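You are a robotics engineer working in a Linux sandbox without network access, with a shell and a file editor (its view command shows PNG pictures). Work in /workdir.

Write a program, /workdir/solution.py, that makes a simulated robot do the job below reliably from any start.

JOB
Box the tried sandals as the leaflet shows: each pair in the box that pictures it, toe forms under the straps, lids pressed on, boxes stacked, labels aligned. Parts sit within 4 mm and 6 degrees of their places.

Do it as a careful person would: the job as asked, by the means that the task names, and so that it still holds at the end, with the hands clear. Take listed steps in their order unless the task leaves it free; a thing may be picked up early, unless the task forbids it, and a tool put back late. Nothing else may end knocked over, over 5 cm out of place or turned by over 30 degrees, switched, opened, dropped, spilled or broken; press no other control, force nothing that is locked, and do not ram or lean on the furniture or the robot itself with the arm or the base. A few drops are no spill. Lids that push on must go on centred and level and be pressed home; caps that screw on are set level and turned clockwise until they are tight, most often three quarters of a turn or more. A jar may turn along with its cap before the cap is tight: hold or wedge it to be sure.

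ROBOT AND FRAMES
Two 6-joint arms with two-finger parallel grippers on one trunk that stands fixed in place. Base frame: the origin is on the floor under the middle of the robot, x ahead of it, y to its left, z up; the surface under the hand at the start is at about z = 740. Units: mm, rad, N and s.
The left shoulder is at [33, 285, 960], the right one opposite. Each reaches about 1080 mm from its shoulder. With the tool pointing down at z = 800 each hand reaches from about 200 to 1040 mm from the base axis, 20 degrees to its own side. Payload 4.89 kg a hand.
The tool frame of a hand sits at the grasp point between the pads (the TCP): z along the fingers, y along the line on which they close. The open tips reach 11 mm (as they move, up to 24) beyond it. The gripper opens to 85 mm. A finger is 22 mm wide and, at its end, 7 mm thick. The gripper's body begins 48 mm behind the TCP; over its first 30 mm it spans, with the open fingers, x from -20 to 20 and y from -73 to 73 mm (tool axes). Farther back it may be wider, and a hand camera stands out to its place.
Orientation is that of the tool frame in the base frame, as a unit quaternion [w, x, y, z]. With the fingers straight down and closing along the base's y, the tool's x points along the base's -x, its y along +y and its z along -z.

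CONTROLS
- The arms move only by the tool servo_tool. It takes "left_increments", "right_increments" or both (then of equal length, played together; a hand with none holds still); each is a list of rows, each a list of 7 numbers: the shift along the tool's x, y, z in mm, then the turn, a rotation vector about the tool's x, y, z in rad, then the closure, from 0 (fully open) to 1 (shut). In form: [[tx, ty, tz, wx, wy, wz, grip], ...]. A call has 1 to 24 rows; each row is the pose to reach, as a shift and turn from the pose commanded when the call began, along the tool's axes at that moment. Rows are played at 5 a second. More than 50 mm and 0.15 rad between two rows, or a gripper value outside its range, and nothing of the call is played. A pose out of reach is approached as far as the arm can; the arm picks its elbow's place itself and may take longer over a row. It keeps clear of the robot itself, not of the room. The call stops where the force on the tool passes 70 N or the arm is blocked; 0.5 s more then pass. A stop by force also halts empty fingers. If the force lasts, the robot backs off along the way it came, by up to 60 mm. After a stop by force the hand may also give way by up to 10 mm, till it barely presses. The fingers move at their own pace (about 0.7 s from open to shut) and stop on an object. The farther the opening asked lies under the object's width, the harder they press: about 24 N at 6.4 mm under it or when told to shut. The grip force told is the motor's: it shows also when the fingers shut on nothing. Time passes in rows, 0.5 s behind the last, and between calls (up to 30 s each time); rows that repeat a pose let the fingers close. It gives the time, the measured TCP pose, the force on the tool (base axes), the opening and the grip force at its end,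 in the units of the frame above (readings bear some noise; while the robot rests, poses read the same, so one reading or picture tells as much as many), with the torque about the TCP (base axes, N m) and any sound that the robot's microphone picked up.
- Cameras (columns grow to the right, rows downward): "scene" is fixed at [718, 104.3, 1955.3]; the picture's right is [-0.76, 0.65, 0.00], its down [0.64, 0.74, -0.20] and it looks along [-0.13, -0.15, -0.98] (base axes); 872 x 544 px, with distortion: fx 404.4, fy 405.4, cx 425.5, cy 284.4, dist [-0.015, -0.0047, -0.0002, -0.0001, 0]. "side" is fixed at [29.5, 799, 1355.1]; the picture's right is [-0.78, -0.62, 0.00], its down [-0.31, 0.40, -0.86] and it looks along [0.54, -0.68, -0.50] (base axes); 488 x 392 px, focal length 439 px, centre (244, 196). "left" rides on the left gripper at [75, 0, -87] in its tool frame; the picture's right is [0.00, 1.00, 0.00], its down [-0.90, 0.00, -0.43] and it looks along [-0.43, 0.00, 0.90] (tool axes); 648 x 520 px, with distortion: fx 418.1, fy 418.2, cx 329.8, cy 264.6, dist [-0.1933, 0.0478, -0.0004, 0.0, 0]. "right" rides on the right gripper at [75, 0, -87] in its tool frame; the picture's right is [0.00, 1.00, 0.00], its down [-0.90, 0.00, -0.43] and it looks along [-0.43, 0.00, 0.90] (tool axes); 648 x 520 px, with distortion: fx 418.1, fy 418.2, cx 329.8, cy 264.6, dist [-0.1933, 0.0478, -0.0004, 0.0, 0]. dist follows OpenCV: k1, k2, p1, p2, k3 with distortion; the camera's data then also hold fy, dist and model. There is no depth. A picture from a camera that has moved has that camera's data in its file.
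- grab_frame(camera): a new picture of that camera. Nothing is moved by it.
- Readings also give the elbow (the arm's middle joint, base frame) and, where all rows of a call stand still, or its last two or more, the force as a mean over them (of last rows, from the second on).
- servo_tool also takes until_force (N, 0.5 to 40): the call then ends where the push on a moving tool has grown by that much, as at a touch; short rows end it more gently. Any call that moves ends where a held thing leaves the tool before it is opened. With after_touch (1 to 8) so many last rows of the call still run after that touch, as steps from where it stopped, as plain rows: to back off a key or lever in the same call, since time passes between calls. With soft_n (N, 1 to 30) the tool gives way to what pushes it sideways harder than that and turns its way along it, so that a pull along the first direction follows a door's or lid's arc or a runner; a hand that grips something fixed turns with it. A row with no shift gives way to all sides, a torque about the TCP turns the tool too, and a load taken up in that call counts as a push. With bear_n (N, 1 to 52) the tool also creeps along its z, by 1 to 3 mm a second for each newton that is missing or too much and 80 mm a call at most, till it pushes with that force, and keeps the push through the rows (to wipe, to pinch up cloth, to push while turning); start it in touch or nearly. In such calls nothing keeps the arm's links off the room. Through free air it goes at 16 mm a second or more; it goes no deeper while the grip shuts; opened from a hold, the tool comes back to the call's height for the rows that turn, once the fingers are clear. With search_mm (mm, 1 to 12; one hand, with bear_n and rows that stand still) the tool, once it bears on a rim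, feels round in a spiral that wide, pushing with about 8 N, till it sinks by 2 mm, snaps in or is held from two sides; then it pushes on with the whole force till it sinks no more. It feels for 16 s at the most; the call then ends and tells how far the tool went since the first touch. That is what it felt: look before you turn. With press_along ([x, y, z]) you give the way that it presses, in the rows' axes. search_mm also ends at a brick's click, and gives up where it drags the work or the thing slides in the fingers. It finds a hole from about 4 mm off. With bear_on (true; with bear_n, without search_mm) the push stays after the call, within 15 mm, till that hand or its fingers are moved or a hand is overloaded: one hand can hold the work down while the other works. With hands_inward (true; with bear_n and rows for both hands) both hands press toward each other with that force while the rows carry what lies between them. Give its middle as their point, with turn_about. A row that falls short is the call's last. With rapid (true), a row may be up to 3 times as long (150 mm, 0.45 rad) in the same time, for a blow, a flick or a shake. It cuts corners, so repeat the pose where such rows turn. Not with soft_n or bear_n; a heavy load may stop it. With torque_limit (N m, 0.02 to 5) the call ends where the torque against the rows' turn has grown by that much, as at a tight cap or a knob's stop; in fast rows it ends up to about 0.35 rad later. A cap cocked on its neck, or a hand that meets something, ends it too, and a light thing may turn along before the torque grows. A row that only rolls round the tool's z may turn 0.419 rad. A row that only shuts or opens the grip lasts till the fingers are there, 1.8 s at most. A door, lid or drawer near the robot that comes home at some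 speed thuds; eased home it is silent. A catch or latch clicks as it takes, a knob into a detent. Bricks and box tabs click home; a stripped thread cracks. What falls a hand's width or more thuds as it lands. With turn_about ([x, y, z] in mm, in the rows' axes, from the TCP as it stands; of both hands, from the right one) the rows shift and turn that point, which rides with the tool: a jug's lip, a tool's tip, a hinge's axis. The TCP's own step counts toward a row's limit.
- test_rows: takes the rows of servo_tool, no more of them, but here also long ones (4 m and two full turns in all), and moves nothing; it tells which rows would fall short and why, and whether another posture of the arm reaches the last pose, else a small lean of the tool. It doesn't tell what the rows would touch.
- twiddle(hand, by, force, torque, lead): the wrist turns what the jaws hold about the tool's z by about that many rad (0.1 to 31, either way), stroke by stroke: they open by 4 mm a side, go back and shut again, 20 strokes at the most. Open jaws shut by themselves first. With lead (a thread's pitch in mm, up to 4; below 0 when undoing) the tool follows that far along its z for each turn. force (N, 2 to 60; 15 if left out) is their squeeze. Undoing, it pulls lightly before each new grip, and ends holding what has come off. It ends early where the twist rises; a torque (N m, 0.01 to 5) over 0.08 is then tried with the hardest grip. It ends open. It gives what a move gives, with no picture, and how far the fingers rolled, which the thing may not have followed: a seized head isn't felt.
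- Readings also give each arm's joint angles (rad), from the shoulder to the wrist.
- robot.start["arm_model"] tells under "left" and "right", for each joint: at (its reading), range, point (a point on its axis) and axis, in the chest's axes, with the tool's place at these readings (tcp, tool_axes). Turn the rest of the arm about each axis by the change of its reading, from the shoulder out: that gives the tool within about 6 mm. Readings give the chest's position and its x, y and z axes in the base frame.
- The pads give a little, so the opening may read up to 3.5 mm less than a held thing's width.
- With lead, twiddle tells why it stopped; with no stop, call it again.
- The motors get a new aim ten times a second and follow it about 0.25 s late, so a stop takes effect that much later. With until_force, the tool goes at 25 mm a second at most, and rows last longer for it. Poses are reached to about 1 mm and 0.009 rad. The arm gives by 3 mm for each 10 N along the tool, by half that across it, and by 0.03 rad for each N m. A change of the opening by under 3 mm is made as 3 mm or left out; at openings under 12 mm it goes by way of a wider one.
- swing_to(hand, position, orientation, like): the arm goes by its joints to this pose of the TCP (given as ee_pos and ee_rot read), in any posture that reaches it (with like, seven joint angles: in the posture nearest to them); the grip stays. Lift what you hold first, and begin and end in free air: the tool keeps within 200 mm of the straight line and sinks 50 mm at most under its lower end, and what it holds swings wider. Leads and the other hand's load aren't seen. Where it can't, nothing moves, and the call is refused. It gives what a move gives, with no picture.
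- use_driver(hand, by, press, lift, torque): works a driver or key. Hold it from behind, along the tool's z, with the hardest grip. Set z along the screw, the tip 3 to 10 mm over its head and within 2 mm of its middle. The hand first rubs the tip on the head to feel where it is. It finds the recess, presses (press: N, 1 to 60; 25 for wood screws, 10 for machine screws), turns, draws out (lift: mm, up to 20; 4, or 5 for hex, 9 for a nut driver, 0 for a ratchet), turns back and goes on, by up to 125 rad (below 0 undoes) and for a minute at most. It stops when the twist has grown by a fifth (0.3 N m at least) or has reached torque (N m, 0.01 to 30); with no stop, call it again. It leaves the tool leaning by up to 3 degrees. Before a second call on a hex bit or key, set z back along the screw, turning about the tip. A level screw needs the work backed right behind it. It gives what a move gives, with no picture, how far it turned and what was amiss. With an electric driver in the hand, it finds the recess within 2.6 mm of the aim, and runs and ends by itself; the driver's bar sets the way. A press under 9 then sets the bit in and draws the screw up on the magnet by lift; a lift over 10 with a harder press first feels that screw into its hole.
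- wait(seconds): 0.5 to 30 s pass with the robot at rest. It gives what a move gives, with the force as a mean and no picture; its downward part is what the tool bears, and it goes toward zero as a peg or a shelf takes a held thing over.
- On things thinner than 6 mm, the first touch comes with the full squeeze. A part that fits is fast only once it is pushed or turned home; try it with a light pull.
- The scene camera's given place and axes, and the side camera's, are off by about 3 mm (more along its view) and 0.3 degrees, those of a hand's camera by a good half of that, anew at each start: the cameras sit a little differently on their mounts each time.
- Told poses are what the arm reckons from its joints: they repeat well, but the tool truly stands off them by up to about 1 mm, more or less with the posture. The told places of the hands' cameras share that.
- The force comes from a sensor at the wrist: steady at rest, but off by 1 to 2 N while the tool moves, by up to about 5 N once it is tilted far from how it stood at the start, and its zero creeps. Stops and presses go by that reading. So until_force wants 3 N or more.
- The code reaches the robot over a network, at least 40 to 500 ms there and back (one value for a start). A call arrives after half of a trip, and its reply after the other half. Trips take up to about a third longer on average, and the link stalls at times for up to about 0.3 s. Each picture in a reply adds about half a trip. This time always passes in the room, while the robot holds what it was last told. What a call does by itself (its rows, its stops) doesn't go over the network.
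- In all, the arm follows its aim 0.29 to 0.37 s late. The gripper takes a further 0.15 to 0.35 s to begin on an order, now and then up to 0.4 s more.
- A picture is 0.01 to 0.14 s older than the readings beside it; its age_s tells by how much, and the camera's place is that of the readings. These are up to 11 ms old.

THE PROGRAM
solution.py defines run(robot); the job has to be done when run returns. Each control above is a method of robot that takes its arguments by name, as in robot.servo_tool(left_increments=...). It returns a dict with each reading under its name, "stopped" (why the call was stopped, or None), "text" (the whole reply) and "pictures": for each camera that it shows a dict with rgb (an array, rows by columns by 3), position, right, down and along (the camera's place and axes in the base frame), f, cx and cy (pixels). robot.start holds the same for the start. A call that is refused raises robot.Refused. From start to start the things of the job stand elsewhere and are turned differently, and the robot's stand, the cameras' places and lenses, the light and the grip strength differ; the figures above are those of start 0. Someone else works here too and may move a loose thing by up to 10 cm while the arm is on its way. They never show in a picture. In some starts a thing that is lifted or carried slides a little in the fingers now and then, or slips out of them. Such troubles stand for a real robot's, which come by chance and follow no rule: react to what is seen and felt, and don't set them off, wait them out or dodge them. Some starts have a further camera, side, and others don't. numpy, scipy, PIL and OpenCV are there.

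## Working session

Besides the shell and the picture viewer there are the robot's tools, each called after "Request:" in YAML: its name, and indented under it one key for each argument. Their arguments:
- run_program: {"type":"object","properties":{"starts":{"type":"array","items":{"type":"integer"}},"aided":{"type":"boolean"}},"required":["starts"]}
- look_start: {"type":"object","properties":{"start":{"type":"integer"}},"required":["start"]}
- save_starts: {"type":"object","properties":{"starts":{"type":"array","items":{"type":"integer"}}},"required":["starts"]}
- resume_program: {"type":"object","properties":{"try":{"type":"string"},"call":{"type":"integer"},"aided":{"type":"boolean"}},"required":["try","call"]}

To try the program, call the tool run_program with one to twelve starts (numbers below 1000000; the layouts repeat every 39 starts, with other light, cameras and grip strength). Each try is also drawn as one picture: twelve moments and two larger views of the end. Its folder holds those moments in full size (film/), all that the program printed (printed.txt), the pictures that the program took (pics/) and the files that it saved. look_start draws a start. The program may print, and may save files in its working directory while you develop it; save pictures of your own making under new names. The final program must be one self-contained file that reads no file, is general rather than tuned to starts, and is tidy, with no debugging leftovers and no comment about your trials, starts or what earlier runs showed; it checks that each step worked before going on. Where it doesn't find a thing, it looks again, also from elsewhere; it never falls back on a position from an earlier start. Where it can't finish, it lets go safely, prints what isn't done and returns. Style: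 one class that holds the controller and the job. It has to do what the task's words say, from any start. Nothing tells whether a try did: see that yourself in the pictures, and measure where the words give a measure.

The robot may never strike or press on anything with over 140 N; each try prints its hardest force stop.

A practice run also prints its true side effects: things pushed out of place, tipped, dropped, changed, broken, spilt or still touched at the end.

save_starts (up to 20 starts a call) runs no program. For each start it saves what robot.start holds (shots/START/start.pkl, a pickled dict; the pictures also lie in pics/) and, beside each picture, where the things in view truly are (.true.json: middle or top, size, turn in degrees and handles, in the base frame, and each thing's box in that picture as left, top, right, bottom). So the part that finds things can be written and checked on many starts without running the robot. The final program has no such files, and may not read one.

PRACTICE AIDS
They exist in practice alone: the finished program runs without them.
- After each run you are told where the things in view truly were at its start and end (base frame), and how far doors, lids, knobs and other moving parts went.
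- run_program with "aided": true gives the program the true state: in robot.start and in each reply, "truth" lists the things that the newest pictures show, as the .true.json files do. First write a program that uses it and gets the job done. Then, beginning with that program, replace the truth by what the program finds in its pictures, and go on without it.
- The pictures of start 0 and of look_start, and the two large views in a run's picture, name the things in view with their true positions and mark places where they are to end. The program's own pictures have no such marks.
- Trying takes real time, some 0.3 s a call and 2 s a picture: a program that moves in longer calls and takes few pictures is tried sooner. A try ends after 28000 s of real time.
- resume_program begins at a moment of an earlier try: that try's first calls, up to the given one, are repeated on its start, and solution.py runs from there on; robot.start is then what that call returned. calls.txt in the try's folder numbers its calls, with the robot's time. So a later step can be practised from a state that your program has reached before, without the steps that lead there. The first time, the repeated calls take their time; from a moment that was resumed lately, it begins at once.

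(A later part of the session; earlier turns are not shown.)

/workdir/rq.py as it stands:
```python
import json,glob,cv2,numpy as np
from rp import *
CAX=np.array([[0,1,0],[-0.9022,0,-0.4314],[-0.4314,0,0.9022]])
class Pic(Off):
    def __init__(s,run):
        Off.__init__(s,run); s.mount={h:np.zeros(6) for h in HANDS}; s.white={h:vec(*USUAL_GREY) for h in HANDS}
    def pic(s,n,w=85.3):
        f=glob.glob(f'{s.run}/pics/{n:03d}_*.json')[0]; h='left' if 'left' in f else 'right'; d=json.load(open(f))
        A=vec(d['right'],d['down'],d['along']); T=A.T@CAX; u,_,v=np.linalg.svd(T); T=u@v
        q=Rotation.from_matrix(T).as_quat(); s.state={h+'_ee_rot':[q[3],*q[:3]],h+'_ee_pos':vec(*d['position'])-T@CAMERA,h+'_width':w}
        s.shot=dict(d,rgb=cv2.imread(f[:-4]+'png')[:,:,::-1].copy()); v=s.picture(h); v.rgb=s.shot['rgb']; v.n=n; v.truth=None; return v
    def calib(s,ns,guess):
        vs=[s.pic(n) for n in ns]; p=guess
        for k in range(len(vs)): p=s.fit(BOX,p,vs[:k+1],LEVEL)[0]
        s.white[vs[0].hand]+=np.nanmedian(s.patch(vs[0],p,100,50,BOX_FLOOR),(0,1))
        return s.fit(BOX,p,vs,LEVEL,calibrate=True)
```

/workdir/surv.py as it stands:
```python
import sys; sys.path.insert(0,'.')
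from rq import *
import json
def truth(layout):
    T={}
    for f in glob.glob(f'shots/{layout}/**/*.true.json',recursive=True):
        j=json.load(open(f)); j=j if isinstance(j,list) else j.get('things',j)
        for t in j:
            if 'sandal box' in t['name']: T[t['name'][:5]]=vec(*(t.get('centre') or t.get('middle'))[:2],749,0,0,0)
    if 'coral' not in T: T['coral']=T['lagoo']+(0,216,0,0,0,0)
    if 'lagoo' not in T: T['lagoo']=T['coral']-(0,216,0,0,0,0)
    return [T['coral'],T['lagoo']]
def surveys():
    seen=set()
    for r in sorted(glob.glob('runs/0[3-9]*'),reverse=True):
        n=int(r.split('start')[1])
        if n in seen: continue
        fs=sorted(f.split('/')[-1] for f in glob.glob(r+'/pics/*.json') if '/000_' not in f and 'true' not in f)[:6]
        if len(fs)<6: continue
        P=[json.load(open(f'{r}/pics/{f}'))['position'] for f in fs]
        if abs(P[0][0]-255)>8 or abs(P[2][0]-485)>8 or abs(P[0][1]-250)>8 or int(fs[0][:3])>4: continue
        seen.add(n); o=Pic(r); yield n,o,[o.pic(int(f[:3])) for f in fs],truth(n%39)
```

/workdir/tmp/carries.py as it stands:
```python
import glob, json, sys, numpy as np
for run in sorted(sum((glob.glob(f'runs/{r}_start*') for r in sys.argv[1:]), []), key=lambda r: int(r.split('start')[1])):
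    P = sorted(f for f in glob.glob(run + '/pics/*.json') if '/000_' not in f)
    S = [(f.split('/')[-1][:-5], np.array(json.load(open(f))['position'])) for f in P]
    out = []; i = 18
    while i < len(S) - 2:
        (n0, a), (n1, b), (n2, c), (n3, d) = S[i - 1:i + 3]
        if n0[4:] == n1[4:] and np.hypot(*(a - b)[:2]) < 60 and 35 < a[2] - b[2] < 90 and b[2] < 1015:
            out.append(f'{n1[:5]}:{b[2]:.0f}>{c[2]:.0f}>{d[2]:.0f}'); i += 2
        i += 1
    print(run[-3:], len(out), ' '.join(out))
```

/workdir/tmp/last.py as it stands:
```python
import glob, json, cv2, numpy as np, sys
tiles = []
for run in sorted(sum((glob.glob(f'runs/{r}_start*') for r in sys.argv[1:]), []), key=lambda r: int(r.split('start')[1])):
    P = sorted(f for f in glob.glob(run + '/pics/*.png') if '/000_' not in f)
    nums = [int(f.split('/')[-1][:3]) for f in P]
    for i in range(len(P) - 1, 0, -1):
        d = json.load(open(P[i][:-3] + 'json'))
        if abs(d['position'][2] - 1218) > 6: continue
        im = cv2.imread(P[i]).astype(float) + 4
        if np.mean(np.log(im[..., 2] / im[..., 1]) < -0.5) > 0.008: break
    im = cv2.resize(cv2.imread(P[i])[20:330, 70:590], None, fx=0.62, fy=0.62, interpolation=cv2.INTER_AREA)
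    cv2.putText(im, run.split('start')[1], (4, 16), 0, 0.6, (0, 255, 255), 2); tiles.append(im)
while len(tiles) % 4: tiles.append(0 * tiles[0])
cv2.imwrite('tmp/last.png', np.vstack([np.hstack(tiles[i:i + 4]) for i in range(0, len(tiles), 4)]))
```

```bash
cd /workdir && python - <<'EOF'
s=open('tmp/judge.py').read()
s=s.replace("}\ndef err","""114: ((440,103,-90),(441,102,-90),(441,102,-90),[('S',440,146,1),('F',465,148,2),('S',439,60,179),('F',415,63,1)],[('S',440,147,0),('F',417,61,2)]),
115: ((491,56,-89),(492,56,-90),(492,56,-89),[('S',489,100,0),('F',515,102,2),('F',468,14,0)],[('F',518,101,3),('S',493,101,0),('S',492,13,-179),('F',467,14,-178)]),
116: ((591,154,-90),(591,153,-90),(591,153,-90),[('S',589,196,1),('F',567,112,179)],[('F',614,200,-179),('S',592,198,0),('S',591,110,179),('F',566,111,-179)]),
117: ((490,103,-90),(490,102,-90),(490,102,-90),[('S',490,146,0),('F',515,147,-1),('S',489,58,178),('F',466,61,0)],[('S',491,146,0),('F',465,61,-179)]),
118: ((391,4,-90),(392,5,-89),(392,5,-90),[('S',391,47,1),('F',416,49,1),('S',390,-39,179),('F',367,-36,0)],[('F',416,49,0),('S',391,49,1),('F',367,-38,-177)]),
119: ((441,53,-90),(441,53,-90),(441,53,-90),[('S',442,97,-1),('F',466,97,-179),('S',440,9,178),('F',415,10,179)],[('F',467,97,0),('S',442,97,-1),('F',419,14,0)]),
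120: ((440,152,-90),(440,151,-90),(440,151,-90),[('S',439,195,0),('F',464,197,-179),('S',440,108,179),('F',416,112,0)],[('F',463,197,-180),('S',440,196,0),('F',415,110,-180)]),
121: ((541,203,-90),(541,203,-90),(541,203,-90),[('S',539,247,0),('F',565,249,3),('S',540,159,179),('F',516,160,-179)],[('S',542,248,-1),('F',515,161,179)]),
122: ((490,3,-90),(489,3,-90),(489,3,-89),[('S',489,47,0),('F',514,46,-180),('S',489,-41,179),('F',465,-38,-1)],[('S',487,47,1),('F',464,-39,-4)]),
123: ((391,103,-90),(392,103,-90),(392,103,-90),[('S',390,147,1),('F',414,148,-179),('S',391,60,179),('F',367,59,-179)],[('F',415,147,-179),('S',392,146,0),('F',368,61,2)]),
124: ((541,103,-90),(542,101,-90),(542,101,-90),[('S',541,145,0),('F',565,147,-179),('S',540,58,179),('F',516,60,-176)],[('F',567,146,0),('S',542,146,0),('F',519,59,1)]),
125: ((440,152,-90),(442,151,-90),(442,151,-90),[('S',440,194,1),('F',464,196,-178),('F',416,109,-177)],[('F',466,196,1),('S',441,194,1),('S',442,109,-179),('F',418,110,1)]),
}
def err""")
open('tmp/judge.py','w').write(s)
EOF
python tmp/judge.py | tail -12; cat runs/086_start*/printed.txt; python tmp/carries.py 086; python tmp/hidden.py 086; python tmp/last.py 086
```

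```text
114 own box 2.2 mm 2 deg | upper vs lower box 1.2 | stack 1.4 | listed 6 of 8
115 own box 2.2 mm 3 deg | upper vs lower box 3.0 | stack 1.0 | listed 7 of 8
116 own box 2.7 mm 1 deg | upper vs lower box 2.0 | stack 1.0 | listed 6 of 8
117 own box 2.2 mm 2 deg | upper vs lower box 1.2 | stack 1.0 | listed 6 of 8
118 own box 2.0 mm 2 deg | upper vs lower box 2.0 | stack 1.4 | listed 7 of 8
119 own box 3.0 mm 2 deg | upper vs lower box 3.0 | stack 0.0 | listed 7 of 8
120 own box 2.0 mm 1 deg | upper vs lower box 1.2 | stack 1.0 | listed 7 of 8
121 own box 2.2 mm 3 deg | upper vs lower box 2.2 | stack 0.0 | listed 6 of 8
122 own box 2.2 mm 4 deg | upper vs lower box 3.2 | stack 1.0 | listed 6 of 8
123 own box 2.7 mm 2 deg | upper vs lower box 1.2 | stack 1.0 | listed 7 of 8
124 own box 2.2 mm 4 deg | upper vs lower box 3.4 | stack 2.2 | listed 7 of 8
125 own box 1.7 mm 3 deg | upper vs lower box 2.1 | stack 2.2 | listed 7 of 8
114 12 068_r:888>1008>901 098_l:888>1007>899 127_l:854>973>882 176_l:864>975>879 296_r:906>1124>1013 314_r:1004>1124>1013 332_r:1003>1124>1012 355_l:886>1106>1000 382_r:886>1076>1075 399_r:885>1106>1003 425_r:847>1071>980 468_r:855>1074>980
115 9 067_r:888>1007>900 097_l:887>1008>900 124_l:854>975>882 174_l:855>976>881 294_r:907>1124>1014 320_l:885>1107>998 346_r:886>1109>998 373_r:865>1074>983 416_r:866>1072>981
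116 10 066_r:890>1006>900 096_l:888>1008>901 123_l:854>971>883 171_l:855>973>880 295_r:906>1124>1013 313_r:1005>1124>1013 337_l:886>1105>999 364_r:887>1104>998 391_r:855>1072>981 436_r:854>1073>981
117 10 071_r:888>1007>897 095_r:892>1005>899 124_l:888>1007>901 151_l:854>975>882 201_l:854>974>883 322_r:906>1125>1014 346_l:885>1105>998 373_r:886>1105>999 403_r:854>1071>980 450_r:850>1072>980
118 11 071_r:888>1008>902 102_l:888>1009>902 128_l:855>999>999 146_l:854>974>882 193_l:854>976>883 311_r:906>1124>1014 329_r:1004>1124>1013 352_l:885>1108>999 380_r:886>1108>1000 409_r:855>1073>980 452_r:854>1072>981
119 9 071_r:888>1004>900 101_l:887>1007>900 128_l:854>973>886 176_l:854>975>882 295_r:906>1124>1013 318_l:886>1106>998 346_r:885>1106>997 372_r:855>1074>981 417_r:854>1072>979
120 10 068_r:888>1000>1120 096_r:879>1011>902 125_l:888>1008>901 154_l:854>974>882 204_l:863>974>880 324_r:906>1123>1014 347_l:886>1106>999 375_r:886>1107>998 401_r:855>1072>981 444_r:855>1074>982
121 10 072_r:888>1006>901 102_l:887>1008>897 129_l:855>972>884 177_l:854>973>883 298_r:907>1124>1014 323_l:886>1104>997 350_r:887>1105>998 381_r:854>1073>980 430_r:854>1072>981 454_r:972>1073>980
122 9 068_r:888>1010>900 098_l:888>1008>902 125_l:854>972>883 175_l:865>973>882 297_r:907>1124>1014 320_l:886>1109>999 348_r:886>1110>1002 374_r:866>1074>982 419_r:856>1071>982
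123 12 072_r:888>1007>900 102_l:887>1010>900 124_l:891>1008>901 152_l:854>974>882 199_l:847>973>882 220_l:873>974>882 337_r:906>1123>1014 355_r:1005>1125>1014 380_l:886>1106>999 406_r:886>1107>996 434_r:849>1073>981 477_r:864>1074>983
124 10 067_r:875>1008>902 091_r:892>1008>900 119_l:887>1004>899 146_l:862>974>881 193_l:854>974>877 311_r:906>1124>1014 337_l:886>1104>998 363_r:886>1107>999 389_r:848>1074>980 439_r:981>1116>1101
125 12 066_r:888>1009>901 096_l:888>1008>901 123_l:854>999>1000 152_l:869>983>872 173_l:854>974>881 223_l:869>973>880 348_r:906>1124>1013 371_l:886>1105>998 399_r:887>1108>998 425_r:865>1073>983 446_r:971>1071>979 487_r:850>1073>980
114 cL 0.4mm 0.5deg q0.67 | cR 1.4mm 0.7deg q0.64 | tL 1.9mm 0.7deg q0.68 | tR 1.1mm 0.3deg q0.68
115 cL 0.9mm 0.2deg q0.67 | cR 2.1mm 2.1deg q0.64 | tL 2.3mm 0.1deg q0.69 | tR 0.9mm 0.1deg q0.68
116 cL 1.1mm 0.8deg q0.68 | cR 1.8mm 2.1deg q0.64 | tL 2.3mm 0.3deg q0.68 | tR 0.9mm 0.9deg q0.69
117 cL 1.2mm 0.1deg q0.69 | cR 2.4mm 1.8deg q0.65 | tL 2.1mm 0.4deg q0.69 | tR 1.1mm 0.2deg q0.68
118 cL 1.1mm 0.4deg q0.67 | cR 1.4mm 1.4deg q0.65 | tL 1.1mm 0.8deg q0.69 | tR 1.6mm 0.4deg q0.67
119 cL 1.3mm 0.8deg q0.65 | cR 2.5mm 1.7deg q0.62 | tL 1.3mm 1.3deg q0.71 | tR 0.5mm 0.4deg q0.68
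120 cL 0.8mm 0.1deg q0.68 | cR 1.3mm 0.8deg q0.64 | tL 1.7mm 0.6deg q0.70 | tR 1.4mm 0.2deg q0.69
121 cL 1.1mm 0.1deg q0.71 | cR 1.7mm 1.0deg q0.63 | tL 2.5mm 0.5deg q0.69 | tR 1.5mm 0.3deg q0.67
122 cL 1.1mm 0.0deg q0.66 | cR 1.7mm 1.2deg q0.65 | tL 1.5mm 0.5deg q0.70 | tR 1.1mm 1.0deg q0.66
123 cL 0.8mm 0.4deg q0.67 | cR 0.4mm 0.7deg q0.64 | tL 0.9mm 0.4deg q0.68 | tR 0.7mm 0.5deg q0.69
124 cL 1.0mm 0.4deg q0.67 | cR 2.2mm 1.6deg q0.65 | tL 1.1mm 0.2deg q0.69 | tR 1.6mm 0.8deg q0.69
125 cL 0.9mm 1.1deg q0.64 | cR 1.6mm 0.9deg q0.65 | tL 0.2mm 0.8deg q0.69 | tR 0.3mm 0.6deg q0.68
```

View /workdir/tmp/last.png

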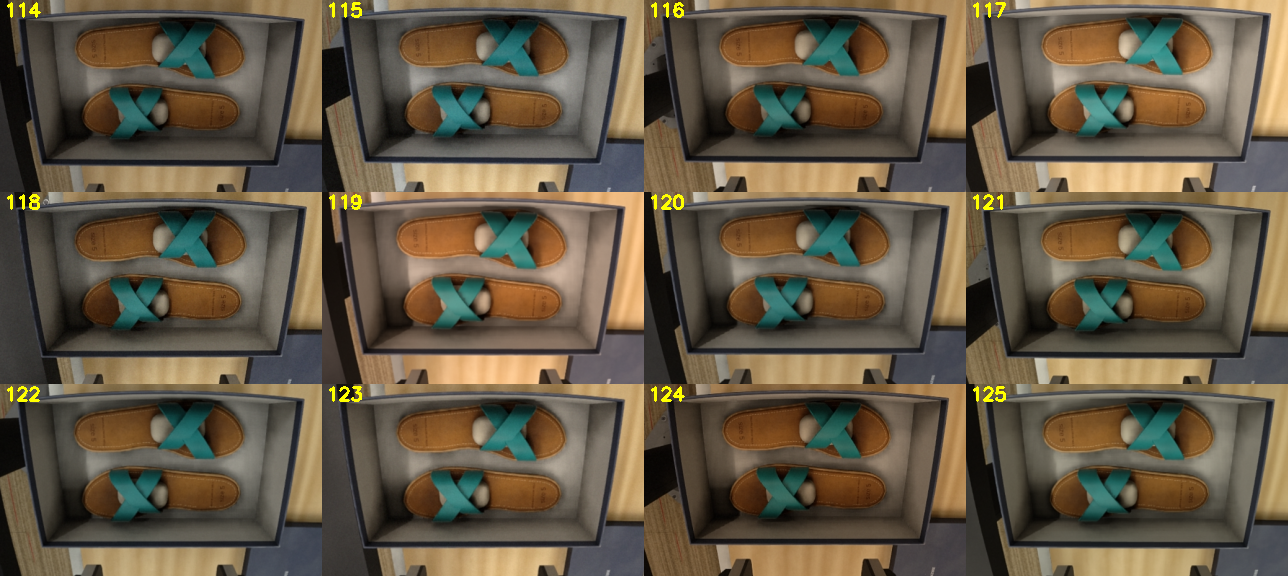

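```bash
cd /workdir && cat > tmp/strip.py <<'EOF'
import glob, cv2, numpy as np, sys
rows=[]
for a in sys.argv[1:]:
    run,n=a.split(':'); n=int(n)
    P=[f for f in sorted(glob.glob(f'runs/{run}/pics/*.png')) if int(f.split('/')[-1][:3])>=n][:6]
    T=[]
    for f in P:
        im=cv2.resize(cv2.imread(f),(190,152),interpolation=cv2.INTER_AREA); cv2.putText(im,run[9:]+':'+f.split('/')[-1][:5],(3,13),0,0.45,(0,255,255),1); T.append(im)
    rows.append(np.hstack(T))
cv2.imwrite('tmp/m.png',np.vstack(rows))
EOF
python tmp/strip.py 086_start114:382 086_start118:128 086_start120:68 086_start124:430 086_start125:123
```

```text
(no output)
```

View /workdir/tmp/m.png

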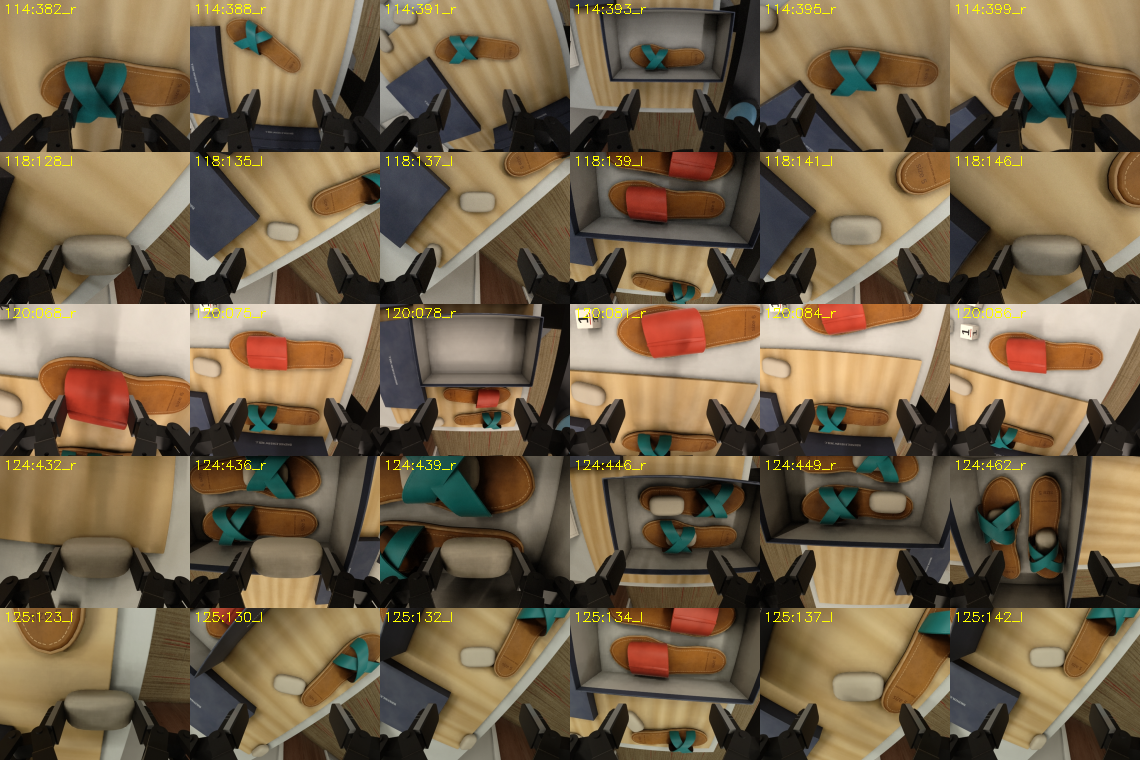

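Request:
run_program:
  starts: [105,106,107,108,109,110,111,112,113]

```text
start 105: the program ran to its end; ended at 1197 s after 479 calls; force stops 0; side effects: none; picture: runs/087_start105/film.png
truly, at the start (base frame, mm): coral slide sandal middle [513.0, -340.0, 775.0], turned -3.0 degrees; toe form middle [718.0, 457.0, 758.0], turned 65.0 degrees; coral slide sandal middle [537.0, 320.0, 775.0], turned 177.0 degrees; toe form middle [685.0, -382.0, 758.0], turned -13.0 degrees; lagoon sandal box middle [540.0, -63.0, 797.0], turned -90.0 degrees; teal cross-strap sandal middle [513.0, 430.0, 774.0], turned -177.0 degrees; toe form middle [868.0, 453.0, 758.0], turned 143.0 degrees; teal cross-strap sandal middle [537.0, -230.0, 774.0], turned 3.0 degrees; toe form middle [844.0, -401.0, 757.0], turned 78.0 degrees; navy box lid middle [812.0, 217.0, 763.0], turned 180.0 degrees; navy box lid middle [812.0, -127.0, 763.0], turned 180.0 degrees; coral sandal box middle [540.0, 153.0, 797.0], turned -90.0 degrees; returns board middle [640.0, 45.0, 744.0], turned -90.0 degrees; number one cube middle [680.0, -484.0, 754.0], turned -88.0 degrees; number nine cube middle [742.0, -484.0, 754.0], turned -89.0 degrees; number nine cube middle [680.0, -546.0, 754.0], turned -94.0 degrees
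truly, at the end (base frame, mm): coral slide sandal middle [540.0, 198.0, 779.0], turned 0.0 degrees; toe form middle [565.0, 198.0, 872.0], turned 1.0 degrees; lagoon sandal box middle [541.0, 153.0, 895.0], turned -90.0 degrees; teal cross-strap sandal middle [542.0, 197.0, 876.0], turned 0.0 degrees; toe form middle [516.0, 112.0, 774.0], turned 0.0 degrees; teal cross-strap sandal middle [540.0, 110.0, 876.0], turned -179.0 degrees; toe form middle [515.0, 112.0, 872.0], turned 2.0 degrees; navy box lid middle [541.0, 154.0, 833.0], turned -90.0 degrees; navy box lid middle [541.0, 153.0, 931.0], turned -90.0 degrees

start 106: the program ran to its end; ended at 1225 s after 469 calls; force stops 0; side effects: none; picture: runs/087_start106/film.png
truly, at the start (base frame, mm): coral slide sandal middle [513.0, -440.0, 775.0], turned -3.0 degrees; toe form middle [716.0, 351.0, 758.0], turned -69.0 degrees; coral slide sandal middle [537.0, 220.0, 775.0], turned 177.0 degrees; toe form middle [735.0, -445.0, 758.0], turned 174.0 degrees; lagoon sandal box middle [540.0, -163.0, 797.0], turned -90.0 degrees; teal cross-strap sandal middle [486.0, 372.0, 774.0], turned -172.0 degrees; toe form middle [842.0, 375.0, 758.0], turned -115.0 degrees; teal cross-strap sandal middle [537.0, -330.0, 774.0], turned 3.0 degrees; toe form middle [907.0, -504.0, 756.0], turned 37.0 degrees; navy box lid middle [812.0, 117.0, 763.0], turned 180.0 degrees; navy box lid middle [812.0, -227.0, 763.0], turned 180.0 degrees; coral sandal box middle [540.0, 53.0, 797.0], turned -90.0 degrees; returns board middle [640.0, -55.0, 744.0], turned -90.0 degrees; number one cube middle [680.0, -584.0, 754.0], turned -88.0 degrees
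truly, at the end (base frame, mm): coral slide sandal middle [540.0, 95.0, 779.0], turned 1.0 degrees; toe form middle [565.0, 95.0, 774.0], turned -2.0 degrees; toe form middle [567.0, 99.0, 872.0], turned 1.0 degrees; lagoon sandal box middle [542.0, 52.0, 895.0], turned -90.0 degrees; teal cross-strap sandal middle [542.0, 98.0, 876.0], turned 0.0 degrees; toe form middle [517.0, 10.0, 774.0], turned -179.0 degrees; teal cross-strap sandal middle [543.0, 10.0, 876.0], turned 180.0 degrees; toe form middle [519.0, 12.0, 872.0], turned -2.0 degrees; navy box lid middle [541.0, 53.0, 833.0], turned -90.0 degrees; navy box lid middle [542.0, 52.0, 931.0], turned -90.0 degrees

start 107: the program ran to its end; ended at 1171 s after 505 calls; force stops 0; side effects: none; picture: runs/087_start107/film.png
truly, at the start (base frame, mm): coral slide sandal middle [396.0, -442.0, 775.0], turned -35.0 degrees; toe form middle [676.0, 405.0, 758.0], turned -144.0 degrees; coral slide sandal middle [487.0, 271.0, 775.0], turned 177.0 degrees; toe form middle [631.0, -401.0, 758.0], turned 85.0 degrees; lagoon sandal box middle [490.0, -113.0, 797.0], turned -90.0 degrees; teal cross-strap sandal middle [463.0, 380.0, 774.0], turned -177.0 degrees; toe form middle [774.0, 445.0, 756.0], turned 162.0 degrees; teal cross-strap sandal middle [487.0, -280.0, 774.0], turned 3.0 degrees; toe form middle [835.0, -422.0, 758.0], turned -126.0 degrees; navy box lid middle [762.0, 167.0, 763.0], turned -180.0 degrees; navy box lid middle [762.0, -177.0, 763.0], turned -180.0 degrees; coral sandal box middle [490.0, 103.0, 797.0], turned -90.0 degrees; number one cube middle [630.0, -534.0, 754.0], turned -88.0 degrees; number nine cube middle [692.0, -534.0, 754.0], turned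 -89.0 degrees; number three cube middle [754.0, -534.0, 754.0], turned -92.0 degrees; returns board middle [590.0, -5.0, 744.0], turned -90.0 degrees
truly, at the end (base frame, mm): coral slide sandal middle [490.0, 147.0, 779.0], turned 0.0 degrees; toe form middle [514.0, 149.0, 774.0], turned 0.0 degrees; coral slide sandal middle [489.0, 59.0, 779.0], turned 179.0 degrees; toe form middle [513.0, 152.0, 872.0], turned -179.0 degrees; lagoon sandal box middle [491.0, 104.0, 895.0], turned -90.0 degrees; teal cross-strap sandal middle [490.0, 149.0, 876.0], turned 0.0 degrees; toe form middle [465.0, 62.0, 774.0], turned 0.0 degrees; toe form middle [466.0, 66.0, 872.0], turned 180.0 degrees; navy box lid middle [490.0, 103.0, 833.0], turned -89.0 degrees; navy box lid middle [491.0, 104.0, 931.0], turned -89.0 degrees; number one cube middle [630.0, -534.0, 754.0], turned -88.0 degrees; number nine cube middle [630.0, -596.0, 754.0], turned -94.0 degrees

start 108: the program ran to its end; ended at 1219 s after 486 calls; force stops 0; side effects: none; picture: runs/087_start108/film.png
truly, at the start (base frame, mm): coral slide sandal middle [463.0, -440.0, 775.0], turned -3.0 degrees; toe form middle [646.0, 348.0, 758.0], turned 86.0 degrees; coral slide sandal middle [487.0, 220.0, 775.0], turned 177.0 degrees; toe form middle [689.0, -486.0, 758.0], turned 42.0 degrees; lagoon sandal box middle [490.0, -163.0, 797.0], turned -90.0 degrees; teal cross-strap sandal middle [462.0, 372.0, 774.0], turned -9.0 degrees; toe form middle [794.0, 381.0, 758.0], turned 141.0 degrees; teal cross-strap sandal middle [487.0, -330.0, 774.0], turned 3.0 degrees; toe form middle [812.0, -438.0, 758.0], turned -159.0 degrees; navy box lid middle [762.0, 117.0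, 763.0], turned 180.0 degrees; navy box lid middle [762.0, -227.0, 763.0], turned 180.0 degrees; coral sandal box middle [490.0, 53.0, 797.0], turned -90.0 degrees; returns board middle [590.0, -55.0, 744.0], turned -90.0 degrees; number one cube middle [630.0, -584.0, 754.0], turned -88.0 degrees; number nine cube middle [692.0, -584.0, 754.0], turned -89.0 degrees; number three cube middle [754.0, -584.0, 754.0], turned -92.0 degrees
truly, at the end (base frame, mm): coral slide sandal middle [488.0, 96.0, 779.0], turned 0.0 degrees; toe form middle [514.0, 98.0, 774.0], turned -179.0 degrees; toe form middle [513.0, 100.0, 872.0], turned -179.0 degrees; lagoon sandal box middle [491.0, 54.0, 895.0], turned -89.0 degrees; teal cross-strap sandal middle [490.0, 98.0, 876.0], turned 0.0 degrees; toe form middle [465.0, 12.0, 774.0], turned 0.0 degrees; teal cross-strap sandal middle [491.0, 11.0, 876.0], turned -179.0 degrees; toe form middle [465.0, 13.0, 872.0], turned -178.0 degrees; navy box lid middle [490.0, 53.0, 833.0], turned -90.0 degrees; navy box lid middle [491.0, 54.0, 931.0], turned -89.0 degrees; number one cube middle [630.0, -584.0, 754.0], turned -88.0 degrees

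start 109: the program ran to its end; ended at 1232 s after 486 calls; force stops 0; side effects: none; picture: runs/087_start109/film.png
truly, at the start (base frame, mm): coral slide sandal middle [424.0, -479.0, 775.0], turned -168.0 degrees; toe form middle [695.0, 362.0, 758.0], turned -98.0 degrees; coral slide sandal middle [487.0, 221.0, 775.0], turned 177.0 degrees; toe form middle [689.0, -487.0, 758.0], turned -97.0 degrees; lagoon sandal box middle [490.0, -163.0, 797.0], turned -90.0 degrees; teal cross-strap sandal middle [451.0, 358.0, 774.0], turned 9.0 degrees; toe form middle [816.0, 358.0, 758.0], turned 82.0 degrees; teal cross-strap sandal middle [487.0, -330.0, 774.0], turned 3.0 degrees; toe form middle [845.0, -465.0, 758.0], turned 4.0 degrees; navy box lid middle [762.0, 117.0, 763.0], turned -180.0 degrees; navy box lid middle [762.0, -227.0, 763.0], turned -180.0 degrees; coral sandal box middle [490.0, 53.0, 797.0], turned -90.0 degrees; number one cube middle [630.0, -584.0, 754.0], turned -88.0 degrees; number nine cube middle [692.0, -584.0, 754.0], turned -89.0 degrees; number nine cube middle [630.0, -646.0, 754.0], turned -94.0 degrees; number three cube middle [754.0, -584.0, 754.0], turned -92.0 degrees
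truly, at the end (base frame, mm): coral slide sandal middle [489.0, 96.0, 779.0], turned 1.0 degrees; toe form middle [514.0, 98.0, 774.0], turned 1.0 degrees; coral slide sandal middle [490.0, 8.0, 779.0], turned 179.0 degrees; toe form middle [514.0, 97.0, 872.0], turned 1.0 degrees; lagoon sandal box middle [491.0, 52.0, 895.0], turned -90.0 degrees; teal cross-strap sandal middle [491.0, 97.0, 876.0], turned 0.0 degrees; toe form middle [466.0, 9.0, 774.0], turned -1.0 degrees; toe form middle [465.0, 10.0, 872.0], turned 1.0 degrees; navy box lid middle [491.0, 53.0, 833.0], turned -89.0 degrees; navy box lid middle [491.0, 52.0, 931.0], turned -90.0 degrees; number one cube middle [630.0, -584.0, 754.0], turned -88.0 degrees

start 110: the program ran to its end; ended at 1145 s after 470 calls; force stops 0; side effects: none; picture: runs/087_start110/film.png
truly, at the start (base frame, mm): coral slide sandal middle [363.0, -290.0, 775.0], turned -3.0 degrees; toe form middle [581.0, 524.0, 758.0], turned -122.0 degrees; coral slide sandal middle [387.0, 370.0, 775.0], turned 177.0 degrees; toe form middle [569.0, -359.0, 755.0], turned -155.0 degrees; lagoon sandal box middle [390.0, -13.0, 797.0], turned -90.0 degrees; teal cross-strap sandal middle [383.0, 495.0, 774.0], turned -178.0 degrees; toe form middle [718.0, 475.0, 758.0], turned 46.0 degrees; teal cross-strap sandal middle [387.0, -180.0, 774.0], turned 3.0 degrees; toe form middle [755.0, -353.0, 757.0], turned -72.0 degrees; navy box lid middle [662.0, 267.0, 763.0], turned 180.0 degrees; navy box lid middle [662.0, -77.0, 763.0], turned 180.0 degrees; number nine cube middle [592.0, -434.0, 754.0], turned -89.0 degrees; number one cube middle [530.0, -434.0, 754.0], turned -88.0 degrees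; number three cube middle [654.0, -434.0, 754.0], turned -92.0 degrees; number two cube middle [592.0, -496.0, 754.0], turned -98.0 degrees; number nine cube middle [530.0, -496.0, 754.0], turned -94.0 degrees
truly, at the end (base frame, mm): coral slide sandal middle [390.0, 246.0, 779.0], turned 0.0 degrees; toe form middle [415.0, 248.0, 774.0], turned 1.0 degrees; toe form middle [418.0, 249.0, 872.0], turned 0.0 degrees; lagoon sandal box middle [392.0, 202.0, 895.0], turned -91.0 degrees; teal cross-strap sandal middle [392.0, 246.0, 876.0], turned 0.0 degrees; toe form middle [367.0, 160.0, 774.0], turned 0.0 degrees; teal cross-strap sandal middle [393.0, 159.0, 876.0], turned 179.0 degrees; toe form middle [369.0, 162.0, 872.0], turned 180.0 degrees; navy box lid middle [391.0, 202.0, 833.0], turned -90.0 degrees; navy box lid middle [392.0, 202.0, 931.0], turned -90.0 degrees; number two cube middle [530.0, -558.0, 754.0], turned -85.0 degrees; number nine cube middle [530.0, -620.0, 754.0], turned -90.0 degrees; number nine cube middle [530.0, -496.0, 754.0], turned -94.0 degrees; number one cube middle [530.0, -434.0, 754.0], turned -88.0 degrees; number one cube middle [592.0, -558.0, 754.0], turned -95.0 degrees; number seven cube middle [592.0, -620.0, 754.0], turned -93.0 degrees

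start 111: the program ran to its end; ended at 1229 s after 506 calls; force stops 0; side effects: none; picture: runs/087_start111/film.png
truly, at the start (base frame, mm): coral slide sandal middle [360.0, -457.0, 774.0], turned -151.0 degrees; toe form middle [581.0, 417.0, 758.0], turned -69.0 degrees; coral slide sandal middle [437.0, 270.0, 775.0], turned 177.0 degrees; toe form middle [549.0, -450.0, 757.0], turned -48.0 degrees; lagoon sandal box middle [440.0, -113.0, 797.0], turned -90.0 degrees; teal cross-strap sandal middle [413.0, 380.0, 774.0], turned -177.0 degrees; toe form middle [797.0, 402.0, 758.0], turned 178.0 degrees; teal cross-strap sandal middle [437.0, -280.0, 774.0], turned 3.0 degrees; toe form middle [785.0, -455.0, 756.0], turned 82.0 degrees; navy box lid middle [712.0, 167.0, 763.0], turned 180.0 degrees; navy box lid middle [712.0, -177.0, 763.0], turned 180.0 degrees; coral sandal box middle [440.0, 103.0, 797.0], turned -90.0 degrees; returns board middle [540.0, -5.0, 744.0], turned -90.0 degrees; number one cube middle [580.0, -534.0, 754.0], turned -88.0 degrees; boxing leaflet middle [926.0, 53.0, 873.0], turned -91.0 degrees
truly, at the end (base frame, mm): coral slide sandal middle [440.0, 145.0, 779.0], turned 1.0 degrees; toe form middle [465.0, 146.0, 774.0], turned 0.0 degrees; coral slide sandal middle [440.0, 58.0, 779.0], turned 179.0 degrees; toe form middle [465.0, 147.0, 872.0], turned 0.0 degrees; lagoon sandal box middle [442.0, 102.0, 895.0], turned -90.0 degrees; teal cross-strap sandal middle [441.0, 146.0, 876.0], turned 0.0 degrees; toe form middle [416.0, 61.0, 774.0], turned 1.0 degrees; toe form middle [418.0, 62.0, 872.0], turned 1.0 degrees; navy box lid middle [440.0, 102.0, 833.0], turned -90.0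 degrees; navy box lid middle [442.0, 102.0, 931.0], turned -90.0 degrees; number one cube middle [580.0, -534.0, 754.0], turned -88.0 degrees; number nine cube middle [580.0, -596.0, 754.0], turned -94.0 degrees; number two cube middle [580.0, -658.0, 754.0], turned -85.0 degrees; number nine cube middle [580.0, -720.0, 754.0], turned -90.0 degrees

start 112: the program ran to its end; ended at 1374 s after 497 calls; force stops 0; side effects: none; picture: runs/087_start112/film.png
truly, at the start (base frame, mm): coral slide sandal middle [513.0, -339.0, 775.0], turned -3.0 degrees; toe form middle [735.0, 455.0, 758.0], turned 15.0 degrees; coral slide sandal middle [466.0, 303.0, 775.0], turned -1.0 degrees; toe form middle [735.0, -345.0, 758.0], turned 174.0 degrees; lagoon sandal box middle [540.0, -63.0, 797.0], turned -90.0 degrees; teal cross-strap sandal middle [513.0, 430.0, 774.0], turned -177.0 degrees; toe form middle [875.0, 466.0, 758.0], turned 136.0 degrees; teal cross-strap sandal middle [537.0, -230.0, 774.0], turned 3.0 degrees; toe form middle [913.0, -347.0, 756.0], turned 76.0 degrees; navy box lid middle [812.0, 217.0, 763.0], turned -180.0 degrees; navy box lid middle [812.0, -127.0, 763.0], turned -180.0 degrees; coral sandal box middle [540.0, 153.0, 797.0], turned -90.0 degrees; number one cube middle [680.0, -484.0, 754.0], turned -88.0 degrees; number nine cube middle [742.0, -484.0, 754.0], turned -89.0 degrees; returns board middle [640.0, 45.0, 744.0], turned -90.0 degrees; number nine cube middle [680.0, -546.0, 754.0], turned -94.0 degrees
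truly, at the end (base frame, mm): coral slide sandal middle [539.0, 196.0, 779.0], turned 1.0 degrees; toe form middle [563.0, 196.0, 774.0], turned -179.0 degrees; coral slide sandal middle [538.0, 108.0, 779.0], turned 178.0 degrees; toe form middle [564.0, 200.0, 872.0], turned -180.0 degrees; lagoon sandal box middle [541.0, 153.0, 895.0], turned -90.0 degrees; teal cross-strap sandal middle [541.0, 198.0, 876.0], turned -1.0 degrees; toe form middle [514.0, 109.0, 774.0], turned -1.0 degrees; teal cross-strap sandal middle [540.0, 110.0, 876.0], turned -179.0 degrees; toe form middle [516.0, 112.0, 872.0], turned 1.0 degrees; navy box lid middle [540.0, 153.0, 833.0], turned -90.0 degrees; navy box lid middle [541.0, 153.0, 931.0], turned -90.0 degrees

start 113: the program ran to its end; ended at 1306 s after 491 calls; force stops 0; side effects: none; picture: runs/087_start113/film.png
truly, at the start (base frame, mm): coral slide sandal middle [476.0, -326.0, 775.0], turned 15.0 degrees; toe form middle [671.0, 501.0, 758.0], turned -141.0 degrees; coral slide sandal middle [487.0, 370.0, 775.0], turned 177.0 degrees; toe form middle [679.0, -326.0, 758.0], turned -128.0 degrees; lagoon sandal box middle [490.0, -13.0, 797.0], turned -90.0 degrees; teal cross-strap sandal middle [463.0, 480.0, 774.0], turned -177.0 degrees; toe form middle [847.0, 510.0, 758.0], turned 0.0 degrees; teal cross-strap sandal middle [487.0, -180.0, 774.0], turned 3.0 degrees; toe form middle [827.0, -310.0, 758.0], turned -138.0 degrees; navy box lid middle [762.0, 267.0, 763.0], turned 180.0 degrees; navy box lid middle [762.0, -77.0, 763.0], turned 180.0 degrees; coral sandal box middle [490.0, 203.0, 797.0], turned -90.0 degrees; returns board middle [590.0, 95.0, 744.0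], turned -90.0 degrees; number one cube middle [630.0, -434.0, 754.0], turned -88.0 degrees; number nine cube middle [692.0, -434.0, 754.0], turned -89.0 degrees; number nine cube middle [630.0, -496.0, 754.0], turned -94.0 degrees
truly, at the end (base frame, mm): coral slide sandal middle [487.0, 246.0, 779.0], turned 1.0 degrees; toe form middle [512.0, 246.0, 774.0], turned 0.0 degrees; coral slide sandal middle [490.0, 159.0, 779.0], turned 179.0 degrees; toe form middle [513.0, 247.0, 872.0], turned 1.0 degrees; lagoon sandal box middle [490.0, 202.0, 895.0], turned -89.0 degrees; teal cross-strap sandal middle [490.0, 247.0, 876.0], turned 0.0 degrees; toe form middle [465.0, 161.0, 774.0], turned -178.0 degrees; toe form middle [465.0, 162.0, 872.0], turned -179.0 degrees; navy box lid middle [490.0, 203.0, 833.0], turned -90.0 degrees; navy box lid middle [490.0, 202.0, 931.0], turned -89.0 degrees; number two cube middle [630.0, -558.0, 754.0], turned -85.0 degrees; number nine cube middle [630.0, -620.0, 754.0], turned -90.0 degrees; number nine cube middle [630.0, -496.0, 754.0], turned -94.0 degrees
```

```bash
cd /workdir && python - <<'EOF'
s=open('tmp/judge.py').read()
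s=s.replace("}\ndef err","""105: ((541,154,-90),(541,153,-90),(541,153,-90),[('S',540,198,0),('F',516,112,0)],[('F',565,198,1),('S',542,197,0),('S',540,110,-179),('F',515,112,2)]),
106: ((541,53,-90),(542,52,-90),(542,52,-90),[('S',540,95,1),('F',565,95,-2),('F',517,10,-179)],[('F',567,99,1),('S',542,98,0),('S',543,10,180),('F',519,12,-2)]),
107: ((490,103,-89),(491,104,-90),(491,104,-89),[('S',490,147,0),('F',514,149,0),('S',489,59,179),('F',465,62,0)],[('F',513,152,-179),('S',490,149,0),('F',466,66,180)]),
108: ((490,53,-90),(491,54,-89),(491,54,-89),[('S',488,96,0),('F',514,98,-179),('F',465,12,0)],[('F',513,100,-179),('S',490,98,0),('S',491,11,-179),('F',465,13,-178)]),
109: ((491,53,-89),(491,52,-90),(491,52,-90),[('S',489,96,1),('F',514,98,1),('S',490,8,179),('F',466,9,-1)],[('F',514,97,1),('S',491,97,0),('F',465,10,1)]),
110: ((391,202,-90),(392,202,-91),(392,202,-90),[('S',390,246,0),('F',415,248,1),('F',367,160,0)],[('F',418,249,0),('S',392,246,0),('S',393,159,179),('F',369,162,180)]),
111: ((440,102,-90),(442,102,-90),(442,102,-90),[('S',440,145,1),('F',465,146,0),('S',440,58,179),('F',416,61,1)],[('F',465,147,0),('S',441,146,0),('F',418,62,1)]),
112: ((540,153,-90),(541,153,-90),(541,153,-90),[('S',539,196,1),('F',563,196,-179),('S',538,108,178),('F',514,109,-1)],[('F',564,200,-180),('S',541,198,-1),('S',540,110,-179),('F',516,112,1)]),
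113: ((490,203,-90),(490,202,-89),(490,202,-89),[('S',487,246,1),('F',512,246,0),('S',490,159,179),('F',465,161,-178)],[('F',513,247,1),('S',490,247,0),('F',465,162,-179)]),
}
def err""")
open('tmp/judge.py','w').write(s)
EOF
python tmp/judge.py | tail -9; cat runs/087_start*/printed.txt; python tmp/carries.py 087; python tmp/hidden.py 087; python tmp/last.py 087
```

```text
105 own box 2.0 mm 2 deg | upper vs lower box 2.1 | stack 1.0 | listed 6 of 8
106 own box 3.0 mm 2 deg | upper vs lower box 2.5 | stack 1.4 | listed 7 of 8
107 own box 4.0 mm 2 deg | upper vs lower box 4.6 | stack 1.4 | listed 7 of 8
108 own box 2.5 mm 1 deg | upper vs lower box 2.7 | stack 1.4 | listed 7 of 8
109 own box 2.9 mm 2 deg | upper vs lower box 2.6 | stack 1.0 | listed 7 of 8
110 own box 3.2 mm 1 deg | upper vs lower box 3.9 | stack 1.0 | listed 7 of 8
111 own box 1.4 mm 1 deg | upper vs lower box 2.4 | stack 2.0 | listed 7 of 8
112 own box 3.4 mm 2 deg | upper vs lower box 2.5 | stack 1.0 | listed 8 of 8
113 own box 3.0 mm 2 deg | upper vs lower box 1.1 | stack 1.0 | listed 7 of 8
105 9 066_r:888>1007>901 096_l:886>1006>897 123_l:854>973>883 175_l:854>975>880 302_r:906>1124>1016 325_l:886>1105>998 353_r:886>1106>999 379_r:855>1071>981 422_r:848>1071>981
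106 8 068_r:888>1006>899 098_l:888>1006>899 125_l:854>974>883 173_l:855>973>883 292_r:906>1124>1013 315_l:884>1104>997 343_r:886>1107>1000 372_r:850>1073>982
107 11 067_r:888>1010>900 097_l:887>1008>890 126_l:855>976>882 177_l:865>974>881 293_r:907>1126>1014 311_r:1005>1125>1014 335_l:885>1104>997 362_r:886>1110>999 388_r:867>1074>982 409_r:973>1073>983 451_r:851>1072>979
108 9 067_r:888>1007>902 108_l:887>1007>900 134_l:854>974>882 184_l:854>975>880 303_r:906>1123>1013 329_l:886>1106>997 355_r:886>1108>1000 383_r:855>1072>981 426_r:854>1072>979
109 9 070_r:888>1007>901 100_l:887>1006>898 127_l:854>974>882 175_l:854>974>880 305_r:907>1125>1015 331_l:886>1105>999 357_r:886>1108>998 384_r:862>1074>980 427_r:855>1073>981
110 9 066_r:888>1009>900 096_l:887>1009>900 123_l:854>973>882 172_l:854>972>880 292_r:906>1124>1012 315_l:885>1102>997 343_r:886>1108>1000 372_r:858>1073>981 415_r:845>1072>981
111 11 070_r:890>1008>900 100_l:887>1008>901 127_l:854>973>883 177_l:853>972>880 293_r:906>1123>1013 311_r:1005>1124>1014 335_l:885>1107>997 364_r:885>1105>997 390_r:850>1073>980 411_r:972>1072>981 453_r:855>1072>981
112 10 069_r:887>1007>900 102_l:888>1007>899 133_l:854>973>883 184_l:854>974>878 316_r:907>1124>1014 334_r:1005>1124>1014 357_l:886>1103>996 384_r:887>1104>999 411_r:855>1073>982 454_r:867>1074>979
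113 9 066_r:888>1009>902 096_l:887>1007>901 125_l:854>974>882 177_l:854>975>882 305_r:907>1125>1014 337_l:885>1105>998 365_r:886>1108>999 397_r:854>1073>981 444_r:854>1072>981
105 cL 0.8mm 0.0deg q0.67 | cR 2.0mm 1.9deg q0.64 | tL 2.1mm 0.0deg q0.69 | tR 1.1mm 0.7deg q0.67
106 cL 0.9mm 0.6deg q0.66 | cR 1.5mm 1.2deg q0.65 | tL 1.8mm 0.1deg q0.69 | tR 0.3mm 0.4deg q0.69
107 cL 1.0mm 0.0deg q0.67 | cR 1.8mm 1.3deg q0.66 | tL 1.3mm 0.3deg q0.69 | tR 1.5mm 0.0deg q0.69
108 cL 0.9mm 0.2deg q0.67 | cR 2.4mm 1.5deg q0.65 | tL 1.5mm 0.2deg q0.67 | tR 0.8mm 0.3deg q0.69
109 cL 1.0mm 0.5deg q0.68 | cR 3.0mm 1.8deg q0.65 | tL 1.6mm 0.1deg q0.69 | tR 2.1mm 0.4deg q0.68
110 cL 0.5mm 0.3deg q0.68 | cR 1.6mm 1.6deg q0.65 | tL 0.8mm 0.3deg q0.70 | tR 0.8mm 0.4deg q0.68
111 cL 0.7mm 0.6deg q0.71 | cR 1.9mm 1.2deg q0.63 | tL 0.5mm 0.0deg q0.69 | tR 0.8mm 1.0deg q0.69
112 cL 0.2mm 0.8deg q0.66 | cR 3.4mm 2.2deg q0.64 | tL 1.4mm 1.0deg q0.70 | tR 1.2mm 0.5deg q0.66
113 cL 1.8mm 0.5deg q0.67 | cR 1.4mm 1.0deg q0.61 | tL 1.4mm 0.7deg q0.68 | tR 1.4mm 0.0deg q0.70
```

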